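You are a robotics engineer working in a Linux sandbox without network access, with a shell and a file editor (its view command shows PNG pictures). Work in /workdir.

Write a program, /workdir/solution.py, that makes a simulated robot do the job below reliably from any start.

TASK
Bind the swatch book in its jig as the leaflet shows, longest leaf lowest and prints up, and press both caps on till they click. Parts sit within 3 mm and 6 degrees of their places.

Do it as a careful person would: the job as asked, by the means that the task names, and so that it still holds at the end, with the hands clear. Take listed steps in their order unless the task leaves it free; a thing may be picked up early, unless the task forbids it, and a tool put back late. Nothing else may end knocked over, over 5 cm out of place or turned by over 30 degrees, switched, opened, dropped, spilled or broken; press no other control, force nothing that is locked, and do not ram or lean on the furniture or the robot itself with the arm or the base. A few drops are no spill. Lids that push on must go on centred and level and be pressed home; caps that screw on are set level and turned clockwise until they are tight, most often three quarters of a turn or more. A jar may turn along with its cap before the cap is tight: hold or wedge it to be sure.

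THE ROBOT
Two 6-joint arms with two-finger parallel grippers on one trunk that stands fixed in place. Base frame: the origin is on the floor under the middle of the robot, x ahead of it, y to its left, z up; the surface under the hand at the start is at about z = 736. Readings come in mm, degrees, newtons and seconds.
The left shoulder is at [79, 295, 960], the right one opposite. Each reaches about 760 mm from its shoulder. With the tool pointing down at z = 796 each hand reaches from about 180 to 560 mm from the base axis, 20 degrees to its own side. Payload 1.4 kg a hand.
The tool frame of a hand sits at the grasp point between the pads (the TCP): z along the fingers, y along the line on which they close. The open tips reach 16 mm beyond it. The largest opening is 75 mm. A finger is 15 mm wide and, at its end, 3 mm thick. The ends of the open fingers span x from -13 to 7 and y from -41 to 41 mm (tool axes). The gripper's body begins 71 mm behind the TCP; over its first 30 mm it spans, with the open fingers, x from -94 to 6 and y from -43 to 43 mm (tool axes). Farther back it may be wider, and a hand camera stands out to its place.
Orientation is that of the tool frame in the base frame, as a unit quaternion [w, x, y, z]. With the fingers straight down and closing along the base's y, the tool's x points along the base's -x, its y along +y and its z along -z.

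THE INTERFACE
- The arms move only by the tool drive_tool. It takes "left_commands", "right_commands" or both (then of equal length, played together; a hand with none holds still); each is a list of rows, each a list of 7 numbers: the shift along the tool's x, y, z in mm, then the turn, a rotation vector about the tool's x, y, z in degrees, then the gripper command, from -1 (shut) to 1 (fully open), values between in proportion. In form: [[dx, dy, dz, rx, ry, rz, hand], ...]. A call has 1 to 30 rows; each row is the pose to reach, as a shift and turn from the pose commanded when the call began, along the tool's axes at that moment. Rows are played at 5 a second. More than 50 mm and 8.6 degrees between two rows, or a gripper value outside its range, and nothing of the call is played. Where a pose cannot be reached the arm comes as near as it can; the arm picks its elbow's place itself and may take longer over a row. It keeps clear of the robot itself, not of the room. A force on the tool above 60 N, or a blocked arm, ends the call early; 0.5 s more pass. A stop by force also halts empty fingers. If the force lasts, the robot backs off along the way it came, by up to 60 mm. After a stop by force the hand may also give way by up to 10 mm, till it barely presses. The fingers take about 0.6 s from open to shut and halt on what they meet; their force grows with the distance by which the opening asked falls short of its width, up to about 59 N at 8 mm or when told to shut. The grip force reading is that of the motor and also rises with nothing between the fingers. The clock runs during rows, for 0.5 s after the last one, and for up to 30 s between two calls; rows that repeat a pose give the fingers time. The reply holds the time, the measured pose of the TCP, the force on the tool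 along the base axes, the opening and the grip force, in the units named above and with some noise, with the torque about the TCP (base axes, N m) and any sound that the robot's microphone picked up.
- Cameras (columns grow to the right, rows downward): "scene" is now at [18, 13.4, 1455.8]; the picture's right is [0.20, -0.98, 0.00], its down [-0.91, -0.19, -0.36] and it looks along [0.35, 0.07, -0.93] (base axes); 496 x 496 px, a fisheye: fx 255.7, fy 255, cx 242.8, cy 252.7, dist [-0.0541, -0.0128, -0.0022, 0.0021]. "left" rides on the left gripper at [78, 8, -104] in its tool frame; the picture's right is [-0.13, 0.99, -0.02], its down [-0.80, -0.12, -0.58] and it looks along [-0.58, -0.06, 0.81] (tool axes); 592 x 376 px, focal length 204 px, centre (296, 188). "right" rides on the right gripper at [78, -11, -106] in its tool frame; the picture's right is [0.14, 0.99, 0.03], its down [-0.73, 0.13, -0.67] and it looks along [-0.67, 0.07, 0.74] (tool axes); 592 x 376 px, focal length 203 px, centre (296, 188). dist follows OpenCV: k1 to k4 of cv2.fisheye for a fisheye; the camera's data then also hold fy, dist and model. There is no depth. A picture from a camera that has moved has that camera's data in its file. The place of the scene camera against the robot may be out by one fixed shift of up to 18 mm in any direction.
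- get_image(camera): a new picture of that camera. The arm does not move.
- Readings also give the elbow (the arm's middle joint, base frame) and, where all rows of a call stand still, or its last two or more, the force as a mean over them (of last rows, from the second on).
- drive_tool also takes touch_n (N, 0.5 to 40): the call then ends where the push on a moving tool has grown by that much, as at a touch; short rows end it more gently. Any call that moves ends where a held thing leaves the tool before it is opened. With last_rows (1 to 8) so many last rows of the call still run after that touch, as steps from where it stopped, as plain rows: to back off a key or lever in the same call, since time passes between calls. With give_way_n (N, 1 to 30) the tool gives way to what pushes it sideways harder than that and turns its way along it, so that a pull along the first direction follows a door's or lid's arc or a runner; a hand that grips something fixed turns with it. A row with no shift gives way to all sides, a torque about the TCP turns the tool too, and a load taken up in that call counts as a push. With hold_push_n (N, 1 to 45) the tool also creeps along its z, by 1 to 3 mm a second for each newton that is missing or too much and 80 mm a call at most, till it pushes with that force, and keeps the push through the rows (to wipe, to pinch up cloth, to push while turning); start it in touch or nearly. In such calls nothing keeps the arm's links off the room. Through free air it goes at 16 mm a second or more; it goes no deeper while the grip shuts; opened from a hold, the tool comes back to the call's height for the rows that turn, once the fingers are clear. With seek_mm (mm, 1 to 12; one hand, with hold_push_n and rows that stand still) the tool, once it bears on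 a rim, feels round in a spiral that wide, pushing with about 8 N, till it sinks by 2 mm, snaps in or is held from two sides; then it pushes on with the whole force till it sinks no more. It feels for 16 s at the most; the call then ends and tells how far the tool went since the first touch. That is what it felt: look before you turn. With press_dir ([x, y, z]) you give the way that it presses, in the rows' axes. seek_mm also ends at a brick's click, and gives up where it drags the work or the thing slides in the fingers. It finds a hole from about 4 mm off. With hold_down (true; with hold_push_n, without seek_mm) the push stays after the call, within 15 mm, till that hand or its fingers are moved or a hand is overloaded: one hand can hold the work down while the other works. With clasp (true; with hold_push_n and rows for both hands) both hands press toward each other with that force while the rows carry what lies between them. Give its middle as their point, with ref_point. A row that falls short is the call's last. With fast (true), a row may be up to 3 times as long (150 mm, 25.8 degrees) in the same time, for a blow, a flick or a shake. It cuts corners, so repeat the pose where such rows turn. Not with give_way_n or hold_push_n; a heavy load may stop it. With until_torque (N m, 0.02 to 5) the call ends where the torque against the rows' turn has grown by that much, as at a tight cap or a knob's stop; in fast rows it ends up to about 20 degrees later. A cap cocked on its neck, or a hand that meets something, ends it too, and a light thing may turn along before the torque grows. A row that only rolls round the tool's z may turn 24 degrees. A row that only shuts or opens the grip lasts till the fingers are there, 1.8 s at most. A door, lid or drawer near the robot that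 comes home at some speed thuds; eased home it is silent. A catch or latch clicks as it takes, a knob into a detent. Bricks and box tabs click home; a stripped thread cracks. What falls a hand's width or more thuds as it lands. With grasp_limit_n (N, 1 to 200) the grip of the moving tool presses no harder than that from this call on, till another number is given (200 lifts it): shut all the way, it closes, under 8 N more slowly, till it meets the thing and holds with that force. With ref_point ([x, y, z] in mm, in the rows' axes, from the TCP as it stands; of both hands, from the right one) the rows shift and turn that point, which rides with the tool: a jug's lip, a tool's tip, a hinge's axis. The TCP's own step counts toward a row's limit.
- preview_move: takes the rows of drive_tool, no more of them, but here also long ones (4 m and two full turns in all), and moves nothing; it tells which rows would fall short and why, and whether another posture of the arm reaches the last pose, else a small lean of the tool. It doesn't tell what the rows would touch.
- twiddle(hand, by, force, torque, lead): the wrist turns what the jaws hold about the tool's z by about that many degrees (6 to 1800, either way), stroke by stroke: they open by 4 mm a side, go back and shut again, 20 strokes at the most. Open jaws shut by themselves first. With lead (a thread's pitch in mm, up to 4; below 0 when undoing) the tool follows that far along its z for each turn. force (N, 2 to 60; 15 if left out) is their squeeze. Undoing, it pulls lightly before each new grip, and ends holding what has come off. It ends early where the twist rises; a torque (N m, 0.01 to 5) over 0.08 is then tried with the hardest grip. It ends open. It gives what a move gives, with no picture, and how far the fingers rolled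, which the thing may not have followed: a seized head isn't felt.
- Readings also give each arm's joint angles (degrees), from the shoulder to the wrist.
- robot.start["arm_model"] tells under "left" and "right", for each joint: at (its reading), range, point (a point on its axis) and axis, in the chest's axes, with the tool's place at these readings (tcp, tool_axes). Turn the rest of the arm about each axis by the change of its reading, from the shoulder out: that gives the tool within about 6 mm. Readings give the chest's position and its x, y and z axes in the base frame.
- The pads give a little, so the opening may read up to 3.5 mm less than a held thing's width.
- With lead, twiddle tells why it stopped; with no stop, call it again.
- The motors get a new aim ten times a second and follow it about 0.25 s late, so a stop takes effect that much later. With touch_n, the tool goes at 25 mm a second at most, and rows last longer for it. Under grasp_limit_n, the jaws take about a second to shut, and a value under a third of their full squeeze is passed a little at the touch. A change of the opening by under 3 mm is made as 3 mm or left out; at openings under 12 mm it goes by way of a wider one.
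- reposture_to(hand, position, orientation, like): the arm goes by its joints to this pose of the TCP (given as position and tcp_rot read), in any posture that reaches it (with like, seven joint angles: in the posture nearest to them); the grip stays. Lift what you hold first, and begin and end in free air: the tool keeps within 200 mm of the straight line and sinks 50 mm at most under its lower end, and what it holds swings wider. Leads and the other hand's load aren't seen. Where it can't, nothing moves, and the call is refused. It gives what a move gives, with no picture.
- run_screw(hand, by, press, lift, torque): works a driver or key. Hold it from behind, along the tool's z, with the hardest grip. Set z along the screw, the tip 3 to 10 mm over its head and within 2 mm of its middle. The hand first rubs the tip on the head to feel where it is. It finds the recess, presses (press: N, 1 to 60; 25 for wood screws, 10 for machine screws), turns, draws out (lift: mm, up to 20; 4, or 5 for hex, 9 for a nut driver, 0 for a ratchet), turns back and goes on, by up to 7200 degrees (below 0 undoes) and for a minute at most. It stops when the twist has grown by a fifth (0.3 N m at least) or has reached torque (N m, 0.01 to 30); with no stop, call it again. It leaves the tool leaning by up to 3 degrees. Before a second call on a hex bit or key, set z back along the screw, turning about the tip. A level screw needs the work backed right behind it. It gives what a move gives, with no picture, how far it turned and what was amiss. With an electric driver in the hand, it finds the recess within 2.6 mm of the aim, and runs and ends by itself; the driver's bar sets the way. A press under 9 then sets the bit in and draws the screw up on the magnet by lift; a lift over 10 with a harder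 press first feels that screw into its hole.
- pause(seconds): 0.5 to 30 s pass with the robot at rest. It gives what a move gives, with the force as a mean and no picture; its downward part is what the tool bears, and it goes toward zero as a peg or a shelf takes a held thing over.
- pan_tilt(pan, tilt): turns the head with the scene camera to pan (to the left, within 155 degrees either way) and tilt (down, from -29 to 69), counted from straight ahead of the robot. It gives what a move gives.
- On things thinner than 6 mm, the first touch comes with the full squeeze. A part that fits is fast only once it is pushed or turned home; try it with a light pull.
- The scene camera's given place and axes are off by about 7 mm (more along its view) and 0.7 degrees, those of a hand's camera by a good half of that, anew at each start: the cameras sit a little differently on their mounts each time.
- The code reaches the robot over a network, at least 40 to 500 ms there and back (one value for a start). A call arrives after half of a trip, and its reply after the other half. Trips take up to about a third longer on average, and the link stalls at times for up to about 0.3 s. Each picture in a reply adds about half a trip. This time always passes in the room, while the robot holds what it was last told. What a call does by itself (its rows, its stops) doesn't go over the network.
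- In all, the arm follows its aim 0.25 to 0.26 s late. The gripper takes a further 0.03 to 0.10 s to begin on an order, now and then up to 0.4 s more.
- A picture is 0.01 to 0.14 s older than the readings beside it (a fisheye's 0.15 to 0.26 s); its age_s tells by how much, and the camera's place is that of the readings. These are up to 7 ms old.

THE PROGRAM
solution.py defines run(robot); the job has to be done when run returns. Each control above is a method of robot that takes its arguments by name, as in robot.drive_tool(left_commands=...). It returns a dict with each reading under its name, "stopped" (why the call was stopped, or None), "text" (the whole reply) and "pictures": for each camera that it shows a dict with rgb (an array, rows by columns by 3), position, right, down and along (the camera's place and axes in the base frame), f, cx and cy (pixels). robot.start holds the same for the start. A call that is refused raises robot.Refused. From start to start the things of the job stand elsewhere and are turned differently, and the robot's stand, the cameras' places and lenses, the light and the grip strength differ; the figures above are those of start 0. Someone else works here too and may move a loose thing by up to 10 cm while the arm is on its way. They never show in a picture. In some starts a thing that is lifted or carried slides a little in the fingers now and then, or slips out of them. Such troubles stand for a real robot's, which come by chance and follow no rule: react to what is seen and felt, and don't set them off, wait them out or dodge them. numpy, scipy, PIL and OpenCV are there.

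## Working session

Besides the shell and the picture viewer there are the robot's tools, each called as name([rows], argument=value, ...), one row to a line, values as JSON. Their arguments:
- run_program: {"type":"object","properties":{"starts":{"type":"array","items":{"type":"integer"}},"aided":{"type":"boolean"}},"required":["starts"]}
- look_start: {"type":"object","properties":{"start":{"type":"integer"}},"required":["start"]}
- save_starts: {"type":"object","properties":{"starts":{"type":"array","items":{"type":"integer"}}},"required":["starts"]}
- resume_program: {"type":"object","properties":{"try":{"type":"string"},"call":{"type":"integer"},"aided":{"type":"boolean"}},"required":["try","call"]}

Start 0 reads:
time: 0.0
left_position: [325.3, 227.5, 981.2]
left_tcp_rot: [0.003, 0.004, 1.0, 0.003]
left_wrist_force: [-0.1, 1.3, 0.7]
left_torque: [0.03, -0.01, -0.03]
left_grip_width: 75.0
left_finger_force: 0.1
left_joint angles: [13.6, 9.8, 0.0, 93.6, 76.4, 90.4, 13.0]
left_elbow: [123.0, 284.9, 1220.2]
right_position: [267.0, -44.0, 956.5]
right_tcp_rot: [0.001, -0.01, 1.0, -0.002]
right_wrist_force: [0.0, -0.7, 0.3]
right_torque: [0.0, -0.03, 0.01]
right_grip_width: 75.0
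right_finger_force: 0.1
right_joint angles: [45.7, 19.4, 0.0, 87.1, 73.6, 90.2, 44.6]
right_elbow: [134.9, -223.0, 1209.0]
chest position: [-0.1, -0.1, 960.0]
chest axes: [[1.0, 0.0004, 0.0], [-0.0004, 1.0, 0.0], [0.0, 0.0, 1.0]]
head pan, tilt: [11.8, 68.8]
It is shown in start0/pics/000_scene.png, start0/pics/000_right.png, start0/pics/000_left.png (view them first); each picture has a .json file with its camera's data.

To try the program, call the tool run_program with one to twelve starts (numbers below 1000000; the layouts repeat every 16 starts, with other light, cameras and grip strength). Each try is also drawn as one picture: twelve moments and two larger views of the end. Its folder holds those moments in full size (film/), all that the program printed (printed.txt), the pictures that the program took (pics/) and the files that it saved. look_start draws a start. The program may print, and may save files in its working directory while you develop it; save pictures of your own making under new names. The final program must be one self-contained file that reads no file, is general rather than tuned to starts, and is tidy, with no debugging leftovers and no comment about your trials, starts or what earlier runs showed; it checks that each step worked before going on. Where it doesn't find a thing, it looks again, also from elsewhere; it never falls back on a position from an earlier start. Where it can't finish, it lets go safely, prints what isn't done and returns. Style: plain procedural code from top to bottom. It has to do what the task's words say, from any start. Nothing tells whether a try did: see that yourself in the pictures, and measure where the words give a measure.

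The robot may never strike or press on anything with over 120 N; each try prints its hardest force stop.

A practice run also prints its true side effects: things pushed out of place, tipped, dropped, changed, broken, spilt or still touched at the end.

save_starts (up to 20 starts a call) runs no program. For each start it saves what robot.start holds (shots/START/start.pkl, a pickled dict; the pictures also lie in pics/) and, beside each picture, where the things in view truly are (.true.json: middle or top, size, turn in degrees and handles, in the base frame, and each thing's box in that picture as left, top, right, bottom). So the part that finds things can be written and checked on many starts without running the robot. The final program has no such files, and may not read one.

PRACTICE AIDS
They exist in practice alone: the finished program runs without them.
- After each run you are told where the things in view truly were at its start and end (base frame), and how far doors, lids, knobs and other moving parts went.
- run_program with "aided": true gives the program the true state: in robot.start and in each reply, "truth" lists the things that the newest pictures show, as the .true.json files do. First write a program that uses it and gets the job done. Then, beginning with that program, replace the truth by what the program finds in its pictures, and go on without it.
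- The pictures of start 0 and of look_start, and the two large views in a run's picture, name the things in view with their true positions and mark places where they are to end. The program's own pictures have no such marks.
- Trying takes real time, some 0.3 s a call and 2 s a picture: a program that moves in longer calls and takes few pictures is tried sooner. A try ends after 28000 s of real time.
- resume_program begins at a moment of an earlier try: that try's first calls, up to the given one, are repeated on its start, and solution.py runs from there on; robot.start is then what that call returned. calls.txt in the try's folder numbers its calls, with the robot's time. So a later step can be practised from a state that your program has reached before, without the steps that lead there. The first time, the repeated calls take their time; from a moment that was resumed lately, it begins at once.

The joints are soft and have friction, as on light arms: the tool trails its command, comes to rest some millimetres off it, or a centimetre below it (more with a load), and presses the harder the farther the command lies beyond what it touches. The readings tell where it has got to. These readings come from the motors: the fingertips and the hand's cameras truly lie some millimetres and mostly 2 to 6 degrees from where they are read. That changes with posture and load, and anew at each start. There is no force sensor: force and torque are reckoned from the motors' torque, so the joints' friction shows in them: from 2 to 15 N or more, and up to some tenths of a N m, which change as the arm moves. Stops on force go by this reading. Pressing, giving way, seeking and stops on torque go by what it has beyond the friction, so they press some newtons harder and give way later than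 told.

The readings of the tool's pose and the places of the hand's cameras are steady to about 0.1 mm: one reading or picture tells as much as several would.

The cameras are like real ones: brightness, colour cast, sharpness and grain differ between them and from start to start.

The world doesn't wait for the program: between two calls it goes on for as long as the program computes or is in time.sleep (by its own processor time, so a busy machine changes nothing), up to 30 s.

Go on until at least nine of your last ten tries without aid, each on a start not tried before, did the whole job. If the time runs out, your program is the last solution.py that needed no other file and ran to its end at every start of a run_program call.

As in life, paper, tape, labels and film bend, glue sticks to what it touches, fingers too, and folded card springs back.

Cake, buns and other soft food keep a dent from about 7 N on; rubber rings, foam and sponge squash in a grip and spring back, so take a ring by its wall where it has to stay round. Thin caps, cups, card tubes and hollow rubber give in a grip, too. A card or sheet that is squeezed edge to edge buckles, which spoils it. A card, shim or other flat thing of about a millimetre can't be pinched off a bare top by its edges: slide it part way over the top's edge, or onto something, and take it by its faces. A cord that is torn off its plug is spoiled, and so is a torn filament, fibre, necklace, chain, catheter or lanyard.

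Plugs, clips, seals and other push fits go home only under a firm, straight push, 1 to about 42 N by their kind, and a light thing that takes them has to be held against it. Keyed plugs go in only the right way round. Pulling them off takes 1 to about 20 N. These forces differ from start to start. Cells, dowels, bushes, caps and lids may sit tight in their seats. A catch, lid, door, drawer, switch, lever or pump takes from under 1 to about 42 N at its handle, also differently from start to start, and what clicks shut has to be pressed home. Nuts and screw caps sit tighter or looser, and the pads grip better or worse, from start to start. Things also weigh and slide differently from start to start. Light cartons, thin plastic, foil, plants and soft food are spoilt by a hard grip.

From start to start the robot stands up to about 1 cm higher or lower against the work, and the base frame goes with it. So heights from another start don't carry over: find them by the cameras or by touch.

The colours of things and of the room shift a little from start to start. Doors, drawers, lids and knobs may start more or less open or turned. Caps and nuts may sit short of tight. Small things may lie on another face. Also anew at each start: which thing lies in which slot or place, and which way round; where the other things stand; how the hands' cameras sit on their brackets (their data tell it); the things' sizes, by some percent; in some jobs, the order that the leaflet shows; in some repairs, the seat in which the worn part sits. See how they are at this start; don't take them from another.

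```bash
cd /workdir; ls -laR . | head -50; cat start0/pics/*.json; nproc; free -g
```

```text
.:
total 16
drwxr-xr-x  4 agent agent 4096 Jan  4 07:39 .
drwxr-xr-x 22 root  root  4096 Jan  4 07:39 ..
drwxr-xr-x  2 agent agent 4096 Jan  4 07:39 pics
drwxr-xr-x  3 agent agent 4096 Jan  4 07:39 start0

./pics:
total 8
drwxr-xr-x 2 agent agent 4096 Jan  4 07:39 .
drwxr-xr-x 4 agent agent 4096 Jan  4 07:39 ..

./start0:
total 12
drwxr-xr-x 3 agent agent 4096 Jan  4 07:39 .
drwxr-xr-x 4 agent agent 4096 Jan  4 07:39 ..
drwxr-xr-x 2 agent agent 4096 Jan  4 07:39 pics

./start0/pics:
total 1044
drwxr-xr-x 2 agent agent   4096 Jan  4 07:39 .
drwxr-xr-x 3 agent agent   4096 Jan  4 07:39 ..
-rw-r--r-- 1 agent agent    196 Jan  1  1970 000_left.json
-rw-r--r-- 1 agent agent 347149 Jan  1  1970 000_left.png
-rw-r--r-- 1 agent agent    197 Jan  1  1970 000_right.json
-rw-r--r-- 1 agent agent 332232 Jan  1  1970 000_right.png
-rw-r--r-- 1 agent agent    270 Jan  1  1970 000_scene.json
-rw-r--r-- 1 agent agent 361514 Jan  1  1970 000_scene.png
{"position": [247.4, 234.3, 1084.3], "right": [0.1395, 0.9898, 0.0284], "down": [0.8006, -0.1297, 0.585], "along": [0.5828, -0.0589, -0.8105], "f": 204.2, "cx": 296.0, "cy": 188.0, "age_s": 0.023}{"position": [189.3, -57.0, 1063.4], "right": [-0.1624, 0.9862, -0.0329], "down": [0.7256, 0.1419, 0.6733], "along": [0.6687, 0.0855, -0.7386], "f": 203.4, "cx": 296.0, "cy": 188.0, "age_s": 0.037}{"position": [18.0, 13.4, 1455.8], "right": [0.2047, -0.9788, 0.0], "down": [-0.9123, -0.1908, -0.3624], "along": [0.3547, 0.0742, -0.932], "f": 255.7, "cx": 242.8, "cy": 252.7, "fy": 255.0, "dist": [-0.0541, -0.0128, -0.0022, 0.0021], "model": "fisheye", "age_s": 0.21}2
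               total        used        free      shared  buff/cache   available
Mem:               3           0           3           0           0           3
Swap:              0           0           0
```

View /workdir/start0/pics/000_scene.png

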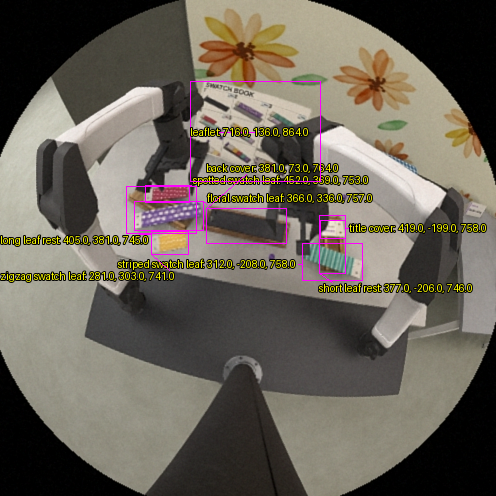

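View /workdir/start0/pics/000_right.png

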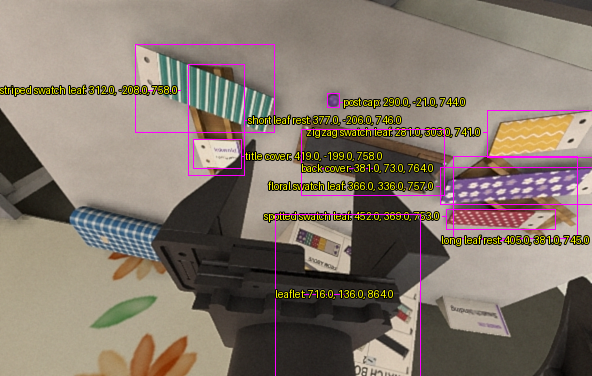

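View /workdir/start0/pics/000_left.png

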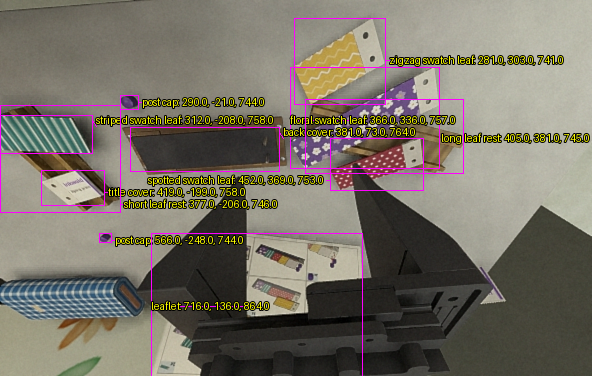

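save_starts(starts=[0,1,2,3,4,5,6,7,8,9,10,11,12,13,14,15])

```text
shots/0: start.pkl, pics/000_scene.true.json, pics/000_right.true.json, pics/000_left.true.json
shots/1: start.pkl, pics/000_scene.true.json, pics/000_right.true.json, pics/000_left.true.json
shots/2: start.pkl, pics/000_scene.true.json, pics/000_right.true.json, pics/000_left.true.json
shots/3: start.pkl, pics/000_scene.true.json, pics/000_right.true.json, pics/000_left.true.json
shots/4: start.pkl, pics/000_scene.true.json, pics/000_right.true.json, pics/000_left.true.json
shots/5: start.pkl, pics/000_scene.true.json, pics/000_right.true.json, pics/000_left.true.json
shots/6: start.pkl, pics/000_scene.true.json, pics/000_right.true.json, pics/000_left.true.json
shots/7: start.pkl, pics/000_scene.true.json, pics/000_right.true.json, pics/000_left.true.json
shots/8: start.pkl, pics/000_scene.true.json, pics/000_right.true.json, pics/000_left.true.json
shots/9: start.pkl, pics/000_scene.true.json, pics/000_right.true.json, pics/000_left.true.json
shots/10: start.pkl, pics/000_scene.true.json, pics/000_right.true.json, pics/000_left.true.json
shots/11: start.pkl, pics/000_scene.true.json, pics/000_right.true.json, pics/000_left.true.json
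shots/12: start.pkl, pics/000_scene.true.json, pics/000_right.true.json, pics/000_left.true.json
shots/13: start.pkl, pics/000_scene.true.json, pics/000_right.true.json, pics/000_left.true.json
shots/14: start.pkl, pics/000_scene.true.json, pics/000_right.true.json, pics/000_left.true.json
shots/15: start.pkl, pics/000_scene.true.json, pics/000_right.true.json, pics/000_left.true.json
```

look_start(start=1)

```text
time: 0.0
left_position: [213.6, 503.9, 961.4]
left_tcp_rot: [-0.004, -0.006, 1.0, 0.001]
left_wrist_force: [1.0, 0.5, 0.5]
left_torque: [0.02, -0.04, -0.01]
left_grip_width: 75.0
left_finger_force: 0.0
left_joint angles: [-45.8, 2.9, 0.0, 105.9, 71.4, 90.4, -45.2]
left_elbow: [84.0, 324.0, 1223.9]
right_position: [294.3, -410.9, 964.3]
right_tcp_rot: [-0.013, 0.008, 1.0, 0.002]
right_wrist_force: [1.1, -0.5, 0.1]
right_torque: [0.06, -0.02, 0.0]
right_grip_width: 75.0
right_finger_force: 0.1
right_joint angles: [-21.6, 7.5, 0.0, 100.4, 73.5, 90.4, -20.7]
right_elbow: [109.9, -320.0, 1221.8]
chest position: [-0.0, -0.0, 960.0]
chest axes: [[1.0, -0.0003, 0.0], [0.0003, 1.0, 0.0], [0.0, 0.0, 1.0]]
head pan, tilt: [-10.6, 68.4]
pictures: runs/002_start1/pics/000_scene.png, runs/002_start1/pics/000_right.png, runs/002_start1/pics/000_left.png
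```

```bash
cd /workdir; ls -R shots/0; cat shots/0/pics/000_scene.true.json; echo; cat shots/0/pics/000_left.true.json; echo; python3 -c "
import pickle
d=pickle.load(open('shots/0/start.pkl','rb'))
for k,v in d.items():
    if k=='pictures':
        for c,p in v.items(): print(c,{a:(b if a!='rgb' else b.shape) for a,b in p.items()})
    else: print(repr(k),v)
"; python3 -c "import cv2,scipy,numpy,sys;print(cv2.__version__,scipy.__version__,numpy.__version__,sys.version)"; pip list 2>/dev/null
```

```text
shots/0:
pics
start.pkl

shots/0/pics:
000_left.json
000_left.png
000_left.true.json
000_right.json
000_right.png
000_right.true.json
000_scene.json
000_scene.png
000_scene.true.json
{"time_s": 0.0, "things": [{"name": "floral swatch leaf", "centre": [366.0, 336.0, 757.0], "size": [232.0, 58.0, 4.0], "yaw": -69.0, "tilt": 0, "foot_top_z": [755.0, 759.0], "box": [134, 201, 203, 230]}, {"name": "striped swatch leaf", "centre": [312.0, -208.0, 758.0], "size": [194.0, 58.0, 4.0], "yaw": 80.0, "tilt": 0, "foot_top_z": [756.0, 760.0], "box": [302, 243, 362, 280]}, {"name": "spotted swatch leaf", "centre": [452.0, 369.0, 753.0], "size": [156.0, 58.0, 4.0], "yaw": -70.0, "tilt": 12, "foot_top_z": [736.0, 770.0], "box": [145, 185, 189, 202]}, {"name": "zigzag swatch leaf", "centre": [281.0, 303.0, 741.0], "size": [119.0, 58.0, 4.0], "yaw": -69.0, "tilt": 5, "foot_top_z": [736.0, 745.0], "box": [151, 231, 188, 254]}, {"name": "title cover", "centre": [419.0, -199.0, 758.0], "size": [81.0, 58.0, 4.0], "yaw": 99.0, "tilt": 0, "foot_top_z": [756.0, 760.0], "box": [320, 220, 345, 238]}, {"name": "post cap", "centre": [290.0, -21.0, 744.0], "size": [17.0, 17.0, 15.0], "yaw": -54.0, "tilt": 0, "foot_top_z": [736.0, 751.0]}, {"name": "post cap", "centre": [566.0, -248.0, 744.0], "size":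 [17.0, 17.0, 15.0], "yaw": 26.0, "tilt": 0, "foot_top_z": [736.0, 751.0]}, {"name": "back cover", "centre": [381.0, 73.0, 764.0], "size": [242.0, 65.0, 36.0], "yaw": -93.0, "tilt": 0, "foot_top_z": [746.0, 782.0], "box": [206, 208, 286, 243]}, {"name": "short leaf rest", "centre": [377.0, -206.0, 746.0], "size": [84.0, 193.0, 20.0], "yaw": -83.0, "tilt": 0, "foot_top_z": [736.0, 756.0], "box": [319, 215, 345, 273]}, {"name": "long leaf rest", "centre": [405.0, 381.0, 745.0], "size": [80.0, 274.0, 19.0], "yaw": -20.0, "tilt": 0, "foot_top_z": [736.0, 755.0], "box": [126, 186, 196, 233]}, {"name": "leaflet", "centre": [716.0, 136.0, 864.0], "size": [406.0, 186.0, 257.0], "yaw": -108.0, "tilt": 0, "foot_top_z": [736.0, 993.0], "box": [190, 81, 320, 181]}]}
{"time_s": 0.0, "things": [{"name": "floral swatch leaf", "centre": [366.0, 336.0, 757.0], "size": [232.0, 58.0, 4.0], "yaw": -69.0, "tilt": 0, "foot_top_z": [755.0, 759.0], "box": [290, 67, 439, 168]}, {"name": "striped swatch leaf", "centre": [312.0, -208.0, 758.0], "size": [194.0, 58.0, 4.0], "yaw": 80.0, "tilt": 0, "foot_top_z": [756.0, 760.0], "box": [0, 115, 92, 153]}, {"name": "spotted swatch leaf", "centre": [452.0, 369.0, 753.0], "size": [156.0, 58.0, 4.0], "yaw": -70.0, "tilt": 12, "foot_top_z": [736.0, 770.0], "box": [330, 138, 423, 190]}, {"name": "zigzag swatch leaf", "centre": [281.0, 303.0, 741.0], "size": [119.0, 58.0, 4.0], "yaw": -69.0, "tilt": 5, "foot_top_z": [736.0, 745.0], "box": [294, 18, 385, 104]}, {"name": "title cover", "centre": [419.0, -199.0, 758.0], "size": [81.0, 58.0, 4.0], "yaw": 99.0, "tilt": 0, "foot_top_z": [756.0, 760.0], "box": [41, 170, 104, 205]}, {"name": "post cap", "centre": [290.0, -21.0, 744.0], "size": [17.0, 17.0, 15.0], "yaw": -54.0, "tilt": 0, "foot_top_z": [736.0, 751.0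], "box": [120, 95, 138, 109]}, {"name": "post cap", "centre": [566.0, -248.0, 744.0], "size": [17.0, 17.0, 15.0], "yaw": 26.0, "tilt": 0, "foot_top_z": [736.0, 751.0], "box": [99, 233, 111, 242]}, {"name": "back cover", "centre": [381.0, 73.0, 764.0], "size": [242.0, 65.0, 36.0], "yaw": -93.0, "tilt": 0, "foot_top_z": [746.0, 782.0], "box": [130, 127, 279, 171]}, {"name": "short leaf rest", "centre": [377.0, -206.0, 746.0], "size": [84.0, 193.0, 20.0], "yaw": -83.0, "tilt": 0, "foot_top_z": [736.0, 756.0], "box": [0, 105, 120, 212]}, {"name": "long leaf rest", "centre": [405.0, 381.0, 745.0], "size": [80.0, 274.0, 19.0], "yaw": -20.0, "tilt": 0, "foot_top_z": [736.0, 755.0], "box": [305, 99, 463, 173]}, {"name": "leaflet", "centre": [716.0, 136.0, 864.0], "size": [406.0, 186.0, 257.0], "yaw": -108.0, "tilt": 0, "foot_top_z": [736.0, 993.0], "box": [151, 233, 362, 376]}]}
'stopped' None
'text' time: 0.0
left_position: [325.3, 227.5, 981.2]
left_tcp_rot: [0.003, 0.004, 1.0, 0.003]
left_wrist_force: [-0.1, 1.3, 0.7]
left_torque: [0.03, -0.01, -0.03]
left_grip_width: 75.0
left_finger_force: 0.1
left_joint angles: [13.6, 9.8, 0.0, 93.6, 76.4, 90.4, 13.0]
left_elbow: [123.0, 284.9, 1220.2]
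right_position: [267.0, -44.0, 956.5]
right_tcp_rot: [0.001, -0.01, 1.0, -0.002]
right_wrist_force: [0.0, -0.7, 0.3]
right_torque: [0.0, -0.03, 0.01]
right_grip_width: 75.0
right_finger_force: 0.1
right_joint angles: [45.7, 19.4, 0.0, 87.1, 73.6, 90.2, 44.6]
right_elbow: [134.9, -223.0, 1209.0]
chest position: [-0.1, -0.1, 960.0]
chest axes: [[1.0, 0.0004, 0.0], [-0.0004, 1.0, 0.0], [0.0, 0.0, 1.0]]
head pan, tilt: [11.8, 68.8]
'time' 0.0
'left_position' [325.3, 227.5, 981.2]
'left_tcp_rot' [0.003, 0.004, 1.0, 0.003]
'left_wrist_force' [-0.1, 1.3, 0.7]
'left_torque' [0.03, -0.01, -0.03]
'left_grip_width' 75.0
'left_finger_force' 0.1
'left_joint angles' [13.6, 9.8, 0.0, 93.6, 76.4, 90.4, 13.0]
'left_elbow' [123.0, 284.9, 1220.2]
'right_position' [267.0, -44.0, 956.5]
'right_tcp_rot' [0.001, -0.01, 1.0, -0.002]
'right_wrist_force' [0.0, -0.7, 0.3]
'right_torque' [0.0, -0.03, 0.01]
'right_grip_width' 75.0
'right_finger_force' 0.1
'right_joint angles' [45.7, 19.4, 0.0, 87.1, 73.6, 90.2, 44.6]
'right_elbow' [134.9, -223.0, 1209.0]
'chest position' [-0.1, -0.1, 960.0]
'chest axes' [[1.0, 0.0004, 0.0], [-0.0004, 1.0, 0.0], [0.0, 0.0, 1.0]]
'head pan, tilt' [11.8, 68.8]
scene {'position': array([  18. ,   13.4, 1455.8]), 'right': array([ 0.2047, -0.9788,  0.    ]), 'down': array([-0.9123, -0.1908, -0.3624]), 'along': array([ 0.3547,  0.0742, -0.932 ]), 'f': 255.7, 'cx': 242.8, 'cy': 252.7, 'fy': 255.0, 'dist': array([-0.0541, -0.0128, -0.0022,  0.0021]), 'model': 'fisheye', 'age_s': 0.21, 'rgb': (496, 496, 3)}
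right {'position': array([ 189.3,  -57. , 1063.4]), 'right': array([-0.1624,  0.9862, -0.0329]), 'down': array([0.7256, 0.1419, 0.6733]), 'along': array([ 0.6687,  0.0855, -0.7386]), 'f': 203.4, 'cx': 296.0, 'cy': 188.0, 'age_s': 0.037, 'rgb': (376, 592, 3)}
left {'position': array([ 247.4,  234.3, 1084.3]), 'right': array([0.1395, 0.9898, 0.0284]), 'down': array([ 0.8006, -0.1297,  0.585 ]), 'along': array([ 0.5828, -0.0589, -0.8105]), 'f': 204.2, 'cx': 296.0, 'cy': 188.0, 'age_s': 0.023, 'rgb': (376, 592, 3)}
'arm_model' {'left': {'at': [13.56, 9.78, 0.0, 93.59, 76.43, 90.43, 13.03], 'range': [[-148.0, 173.0], [-88.0, 118.0], [0.0, 0.0], [2.0, 175.0], [-88.0, 88.0], [2.0, 178.0], [-118.0, 118.0]], 'point': [[60.0, 300.0, -40.9], [79.4, 295.3, 0.0], [79.4, 295.3, 0.0], [123.0, 284.8, 260.2], [368.2, 225.6, 261.9], [406.9, 216.3, 188.0], [368.7, 225.8, 152.6]], 'axis': [[0.0, 0.0, -1.0], [0.2344, 0.9721, 0.0], [0.0, 0.0, 0.0], [0.2344, 0.9721, 0.0], [0.2344, 0.9721, 0.0], [0.9721, -0.2344, 0.0034], [-0.005, -0.0066, 1.0]], 'slides': [False, False, False, False, False, False, False], 'tcp': [325.3, 227.1, 21.3], 'tool_axes': [[-0.9999, 0.0092, -0.005], [0.0091, 0.9999, 0.0066], [0.005, 0.0066, -1.0]]}, 'right': {'at': [45.74, 19.41, 0.0, 87.05, 73.62, 90.21, 44.62], 'range': [[-148.0, 173.0], [-88.0, 118.0], [0.0, 0.0], [2.0, 175.0], [-88.0, 88.0], [2.0, 178.0], [-118.0, 118.0]], 'point': [[60.0, -300.0, -40.9], [73.9, -285.7, 0.0], [73.9, -285.7, 0.0], [135.2, -222.8, 249.0], [311.0, -42.4, 237.1], [338.5, -14.2, 163.1], [311.0, -42.6, 127.8]], 'axis': [[0.0, 0.0, 1.0], [-0.7162, 0.6979, 0.0], [0.0, 0.0, 0.0], [-0.7162, 0.6979, 0.0], [-0.7162, 0.6979, 0.0], [-0.6979, -0.7162, 0.0014], [0.0016, -0.0035, -1.0]], 'slides': [False, False, False, False, False, False, False],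 'tcp': [267.2, -43.9, -3.2], 'tool_axes': [[-0.9998, -0.0196, -0.0015], [-0.0196, 0.9998, -0.0035], [0.0016, -0.0035, -1.0]]}}
4.12.0 1.16.1 2.3.5 3.13.15 (main, Aug  5 2026, 12:25:43) [GCC 15.3.0]
```

View /workdir/runs/002_start1/pics/000_scene.png

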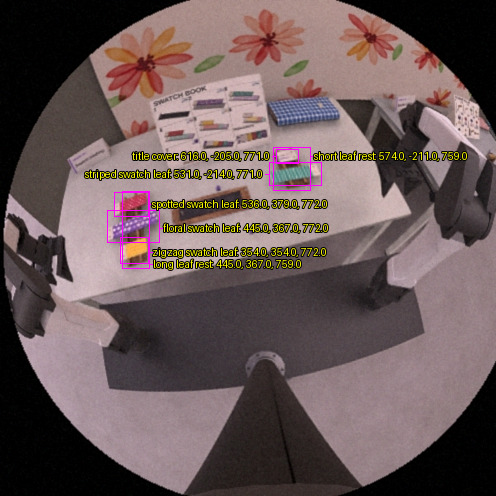

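```bash
cd /workdir; cat > tab.py <<'E'
import json,sys,pickle
for s in map(int,sys.argv[1:]):
    th={}
    for c in ['scene','left','right']:
        for t in json.load(open(f'shots/{s}/pics/000_{c}.true.json'))['things']:
            th[(t['name'],tuple(t['centre']))]=t
    d=pickle.load(open(f'shots/{s}/start.pkl','rb'))
    print('==',s,d['left_position'],d['right_position'],d['head pan, tilt'])
    for k,t in sorted(th.items()):
        print('  %-12s'%t['name'][:12],*[int(x) for x in t['centre']],'|',*[int(x) for x in t['size']],'|',t['yaw'],t['tilt'],*t['foot_top_z'],{a:b for a,b in t.items() if a not in('name','centre','size','yaw','tilt','foot_top_z','box')} or '')
E
python3 tab.py 1 2 3 4 5 6 7 8 9 10 11 12 13 14 15
python3 -c "
from PIL import Image
for g in range(2):
    W=Image.new('RGB',(1980,1500))
    for i in range(8):
        s=g*8+i
        im=Image.open(f'shots/{s}/pics/000_scene.png').crop((80,60,410,310)).resize((660,500),Image.LANCZOS)
        W.paste(im,(660*(i%3),500*(i//3)))
    W.save(f'pics/m{g}.png')
"
```

```text
== 1 [213.6, 503.9, 961.4] [294.3, -410.9, 964.3] [-10.6, 68.4]
  floral swatc 445 367 772 | 204 51 4 | -82.0 0 770.0 773.0 
  long leaf re 445 367 759 | 76 275 21 | -82.0 0 748.0 770.0 
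  post cap     348 -33 755 | 15 15 13 | -95.0 0 748.0 762.0 
  post cap     529 51 755 | 15 15 13 | 79.0 0 748.0 762.0 
  short leaf r 574 -211 759 | 82 173 21 | -86.0 0 748.0 769.0 
  spotted swat 536 379 772 | 138 51 4 | -82.0 0 770.0 773.0 
  striped swat 531 -214 771 | 171 51 4 | 94.0 0 769.0 773.0 
  title cover  616 -205 771 | 71 51 4 | 96.0 0 769.0 773.0 
  zigzag swatc 354 354 772 | 104 51 4 | -82.0 0 770.0 773.0 
== 2 [297.6, 387.3, 974.7] [313.4, -357.4, 951.1] [13.7, 53.8]
  back cover   371 123 760 | 227 61 34 | -83.0 0 743.0 777.0 
  floral swatc 289 464 757 | 217 55 4 | -73.0 0 755.0 759.0 
  long leaf re 346 455 746 | 76 270 19 | -108.0 0 737.0 755.0 
  post cap     281 13 744 | 16 16 14 | 123.0 0 737.0 751.0 
  post cap     443 72 744 | 16 16 14 | -15.0 0 737.0 751.0 
  short leaf r 417 -210 747 | 83 183 20 | -105.0 0 737.0 757.0 
  spotted swat 375 490 754 | 147 55 4 | -72.0 12 737.0 772.0 
  striped swat 372 -198 759 | 182 55 4 | 75.0 0 757.0 761.0 
  title cover  465 -223 759 | 76 55 4 | 68.0 0 757.0 761.0 
  zigzag swatc 202 438 750 | 111 55 4 | -75.0 25 737.0 764.0 
== 3 [355.8, 334.0, 962.4] [303.4, -387.1, 960.5] [27.9, 65.6]
  back cover   415 135 768 | 213 57 32 | -83.0 0 752.0 784.0 
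  floral swatc 348 452 769 | 204 51 4 | -90.0 0 767.0 771.0 
  long leaf re 348 452 756 | 84 281 21 | -90.0 0 746.0 767.0 
  post cap     336 -68 752 | 15 15 13 | -131.0 0 746.0 759.0 
  post cap     501 -87 752 | 15 15 13 | 106.0 0 746.0 759.0 
  short leaf r 466 -172 755 | 86 171 19 | -103.0 0 746.0 765.0 
  spotted swat 441 451 769 | 138 51 4 | -90.0 0 767.0 771.0 
  striped swat 431 -168 766 | 171 51 4 | 96.0 0 765.0 768.0 
  title cover  507 -180 766 | 71 51 4 | 77.0 0 765.0 768.0 
  zigzag swatc 255 456 769 | 104 51 4 | -112.0 0 767.0 771.0 
== 4 [261.7, 466.2, 962.2] [265.7, -461.5, 962.1] [14.3, 40.7]
  floral swatc 495 236 767 | 220 55 4 | -95.0 0 765.0 769.0 
  long leaf re 495 236 755 | 84 286 20 | -95.0 0 744.0 765.0 
  post cap     417 -444 752 | 16 16 14 | 65.0 0 745.0 759.0 
  post cap     551 -132 752 | 16 16 14 | -157.0 0 745.0 759.0 
  short leaf r 439 -295 755 | 86 184 22 | -87.0 0 744.0 766.0 
  spotted swat 590 228 767 | 148 55 4 | -95.0 0 765.0 769.0 
  striped swat 393 -297 768 | 184 55 4 | 93.0 0 766.0 770.0 
  title cover  482 -295 768 | 77 55 4 | -87.0 0 766.0 770.0 
  zigzag swatc 394 226 767 | 112 55 4 | -91.0 0 765.0 769.0 
== 5 [311.2, 297.6, 951.8] [263.9, -53.5, 953.4] [-10.9, 68.8]
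  back cover   390 52 759 | 224 60 34 | -85.0 0 742.0 776.0 
  floral swatc 328 395 759 | 214 54 4 | -92.0 0 757.0 761.0 
  leaflet      685 116 870 | 425 195 268 | -90.0 0 736.0 1004.0 
  long leaf re 328 395 747 | 85 289 21 | -92.0 0 736.0 757.0 
  post cap     529 33 743 | 16 16 14 | -134.0 0 736.0 750.0 
  post cap     619 -208 743 | 16 16 14 | -4.0 0 736.0 750.0 
  short leaf r 334 -253 746 | 76 173 20 | -102.0 0 736.0 756.0 
  spotted swat 424 392 759 | 144 54 4 | -92.0 0 757.0 761.0 
  striped swat 291 -244 758 | 179 54 4 | 78.0 0 756.0 760.0 
  title cover  374 -262 758 | 75 54 4 | 90.0 0 756.0 760.0 
  zigzag swatc 234 398 759 | 109 54 4 | -110.0 0 757.0 761.0 
== 6 [243.6, 486.6, 1002.6] [278.8, -438.0, 975.3] [31.4, 55.0]
  floral swatc 433 346 755 | 213 53 4 | -106.0 0 753.0 757.0 
  long leaf re 433 346 743 | 74 269 19 | -106.0 0 734.0 753.0 
  post cap     398 -63 741 | 16 16 14 | -162.0 0 734.0 748.0 
  post cap     493 -291 741 | 16 16 14 | -6.0 0 734.0 748.0 
  short leaf r 423 -173 743 | 79 176 19 | -85.0 0 734.0 753.0 
  spotted swat 519 321 755 | 144 53 4 | -106.0 0 753.0 757.0 
  striped swat 360 -192 755 | 178 53 4 | 97.0 0 753.0 757.0 
  title cover  471 -172 755 | 74 53 4 | -88.0 0 753.0 757.0 
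  zigzag swatc 336 392 755 | 109 53 4 | -121.0 0 753.0 757.0 
== 7 [279.8, 437.9, 984.8] [348.9, -180.9, 948.6] [-15.1, 60.8]
  back cover   433 -65 754 | 210 56 32 | -87.0 0 738.0 770.0 
  floral swatc 390 205 753 | 201 50 4 | -84.0 0 751.0 755.0 
  long leaf re 408 185 741 | 86 259 19 | -74.0 0 732.0 751.0 
  post cap     361 -201 739 | 15 15 13 | -78.0 0 732.0 745.0 
  post cap     610 -286 739 | 15 15 13 | 99.0 0 732.0 745.0 
  short leaf r 414 -375 742 | 82 176 20 | -54.0 0 732.0 752.0 
  spotted swat 476 214 753 | 135 50 4 | -84.0 0 751.0 755.0 
  striped swat 365 -394 754 | 168 50 4 | 124.0 0 752.0 756.0 
  title cover  451 -346 754 | 70 50 4 | 125.0 0 752.0 756.0 
  zigzag swatc 327 161 753 | 103 50 4 | -75.0 0 751.0 755.0 
== 8 [272.0, 452.7, 1001.1] [254.7, -476.5, 951.9] [22.4, 68.8]
  floral swatc 493 255 761 | 207 52 4 | -102.0 0 759.0 763.0 
  long leaf re 493 255 748 | 78 257 21 | -102.0 0 738.0 759.0 
  post cap     548 -194 745 | 15 15 13 | -3.0 0 738.0 751.0 
  post cap     582 -497 745 | 15 15 13 | -155.0 0 738.0 751.0 
  short leaf r 519 -355 748 | 81 171 20 | -126.0 0 738.0 758.0 
  spotted swat 577 237 761 | 140 52 4 | -102.0 0 759.0 763.0 
  striped swat 477 -331 760 | 173 52 4 | 72.0 0 758.0 762.0 
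  title cover  556 -381 760 | 72 52 4 | -131.0 0 758.0 762.0 
  zigzag swatc 409 274 761 | 106 52 4 | -102.0 0 759.0 763.0 
== 9 [296.6, 154.1, 997.9] [318.5, -96.4, 947.1] [-16.6, 55.7]
  back cover   402 30 754 | 226 60 34 | -85.0 0 737.0 771.0 
  floral swatc 360 281 754 | 216 54 4 | -57.0 0 752.0 756.0 
  leaflet      694 113 855 | 393 180 248 | -76.0 0 731.0 979.0 
  long leaf re 360 281 741 | 77 253 21 | -57.0 0 731.0 752.0 
  post cap     324 -109 738 | 16 16 14 | 158.0 0 731.0 745.0 
  post cap     373 -375 738 | 16 16 14 | -60.0 0 731.0 745.0 
  short leaf r 360 -219 740 | 83 177 19 | -103.0 0 731.0 749.0 
  spotted swat 430 328 754 | 146 54 4 | -57.0 0 752.0 756.0 
  striped swat 311 -235 751 | 181 54 4 | 85.0 0 749.0 753.0 
  title cover  400 -227 751 | 75 54 4 | 83.0 0 749.0 753.0 
  zigzag swatc 290 235 754 | 110 54 4 | -57.0 0 752.0 756.0 
== 10 [314.2, 103.8, 956.8] [248.6, -480.4, 954.7] [-14.8, 52.5]
  back cover   386 -25 763 | 225 60 34 | -96.0 0 746.0 779.0 
  floral swatc 404 260 763 | 215 54 4 | -105.0 0 761.0 765.0 
  leaflet      683 14 878 | 439 201 277 | -104.0 0 740.0 1017.0 
  long leaf re 404 260 750 | 83 265 22 | -105.0 0 740.0 761.0 
  post cap     446 -360 747 | 16 16 14 | -155.0 0 740.0 754.0 
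  post cap     528 -385 747 | 16 16 14 | 172.0 0 740.0 754.0 
  short leaf r 312 -248 749 | 75 184 19 | -106.0 0 740.0 758.0 
  spotted swat 489 237 763 | 145 54 4 | -105.0 0 761.0 765.0 
  striped swat 267 -261 760 | 180 54 4 | 75.0 0 758.0 762.0 
  title cover  357 -260 760 | 75 54 4 | 86.0 0 758.0 762.0 
  zigzag swatc 315 298 763 | 110 54 4 | -115.0 0 761.0 765.0 
== 11 [260.7, 467.8, 1002.0] [264.5, -458.9, 995.4] [-13.3, 62.6]
  floral swatc 490 263 771 | 227 57 4 | -67.0 0 769.0 773.0 
  long leaf re 490 263 759 | 84 266 20 | -67.0 0 749.0 769.0 
  post cap     351 10 756 | 17 17 15 | -2.0 0 749.0 763.0 
  post cap     754 -247 756 | 17 17 15 | 69.0 0 749.0 763.0 
  short leaf r 494 -284 759 | 76 190 20 | -69.0 0 749.0 769.0 
  spotted swat 572 298 771 | 153 57 4 | -67.0 0 769.0 773.0 
  striped swat 450 -300 771 | 190 57 4 | 111.0 0 769.0 773.0 
  title cover  539 -267 771 | 79 57 4 | -56.0 0 769.0 773.0 
  zigzag swatc 394 239 771 | 116 57 4 | -80.0 0 769.0 773.0 
== 12 [230.5, 501.7, 957.8] [287.0, -420.5, 984.5] [8.8, 60.1]
  floral swatc 509 392 766 | 216 54 4 | -72.0 0 764.0 768.0 
  long leaf re 521 373 754 | 77 286 19 | -52.0 0 744.0 764.0 
  post cap     464 -374 751 | 16 16 14 | 77.0 0 744.0 758.0 
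  post cap     485 -107 751 | 16 16 14 | -79.0 0 744.0 758.0 
  short leaf r 410 -259 755 | 81 180 21 | -93.0 0 744.0 765.0 
  spotted swat 599 421 766 | 146 54 4 | -72.0 0 764.0 768.0 
  striped swat 365 -257 767 | 181 54 4 | 87.0 0 765.0 769.0 
  title cover  453 -257 767 | 75 54 4 | 85.0 0 765.0 769.0 
  zigzag swatc 418 362 760 | 110 54 4 | -72.0 13 744.0 775.0 
== 13 [255.2, 475.3, 1020.5] [270.4, -448.5, 959.3] [1.8, 46.3]
  floral swatc 538 334 767 | 212 53 4 | -68.0 0 765.0 769.0 
  long leaf re 538 334 755 | 82 278 21 | -68.0 0 745.0 765.0 
  post cap     524 -201 752 | 16 16 14 | -107.0 0 745.0 758.0 
  post cap     578 -81 752 | 16 16 14 | -166.0 0 745.0 758.0 
  short leaf r 538 -362 755 | 84 170 20 | -63.0 0 745.0 764.0 
  spotted swat 624 369 767 | 143 53 4 | -68.0 0 765.0 769.0 
  striped swat 493 -352 766 | 178 53 4 | 100.0 0 764.0 768.0 
  title cover  575 -346 766 | 74 53 4 | 117.0 0 764.0 768.0 
  zigzag swatc 430 289 767 | 109 53 4 | -49.0 0 765.0 769.0 
== 14 [233.8, 490.7, 1026.6] [316.2, -97.6, 958.1] [4.7, 51.0]
  back cover   475 -11 765 | 238 64 36 | -93.0 0 747.0 783.0 
  floral swatc 455 244 760 | 228 57 4 | -62.0 0 758.0 763.0 
  long leaf re 455 244 748 | 76 287 21 | -62.0 0 737.0 758.0 
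  post cap     304 -202 744 | 17 17 15 | 29.0 0 737.0 752.0 
  post cap     412 95 744 | 17 17 15 | -7.0 0 737.0 752.0 
  short leaf r 430 -247 747 | 79 177 21 | -98.0 0 737.0 758.0 
  spotted swat 539 289 760 | 154 57 4 | -62.0 0 758.0 763.0 
  striped swat 386 -241 760 | 191 57 4 | 82.0 0 758.0 762.0 
  title cover  471 -255 760 | 79 57 4 | -99.0 0 758.0 762.0 
  zigzag swatc 371 199 760 | 117 57 4 | -62.0 0 758.0 763.0 
== 15 [279.5, 440.9, 952.0] [246.8, -487.3, 1005.0] [-28.3, 56.3]
  floral swatc 529 156 757 | 230 58 4 | -70.0 0 755.0 760.0 
  long leaf re 529 156 744 | 76 270 22 | -70.0 0 734.0 755.0 
  post cap     389 -105 741 | 17 17 15 | -170.0 0 734.0 749.0 
  post cap     598 -326 741 | 17 17 15 | -83.0 0 734.0 749.0 
  short leaf r 465 -391 744 | 75 184 22 | -107.0 0 734.0 755.0 
  spotted swat 613 187 757 | 155 58 4 | -70.0 0 755.0 760.0 
  striped swat 421 -378 757 | 193 58 4 | 73.0 0 755.0 760.0 
  title cover  510 -408 757 | 80 58 4 | -108.0 0 755.0 760.0 
  zigzag swatc 444 126 757 | 118 58 4 | -70.0 0 755.0 760.0 
```

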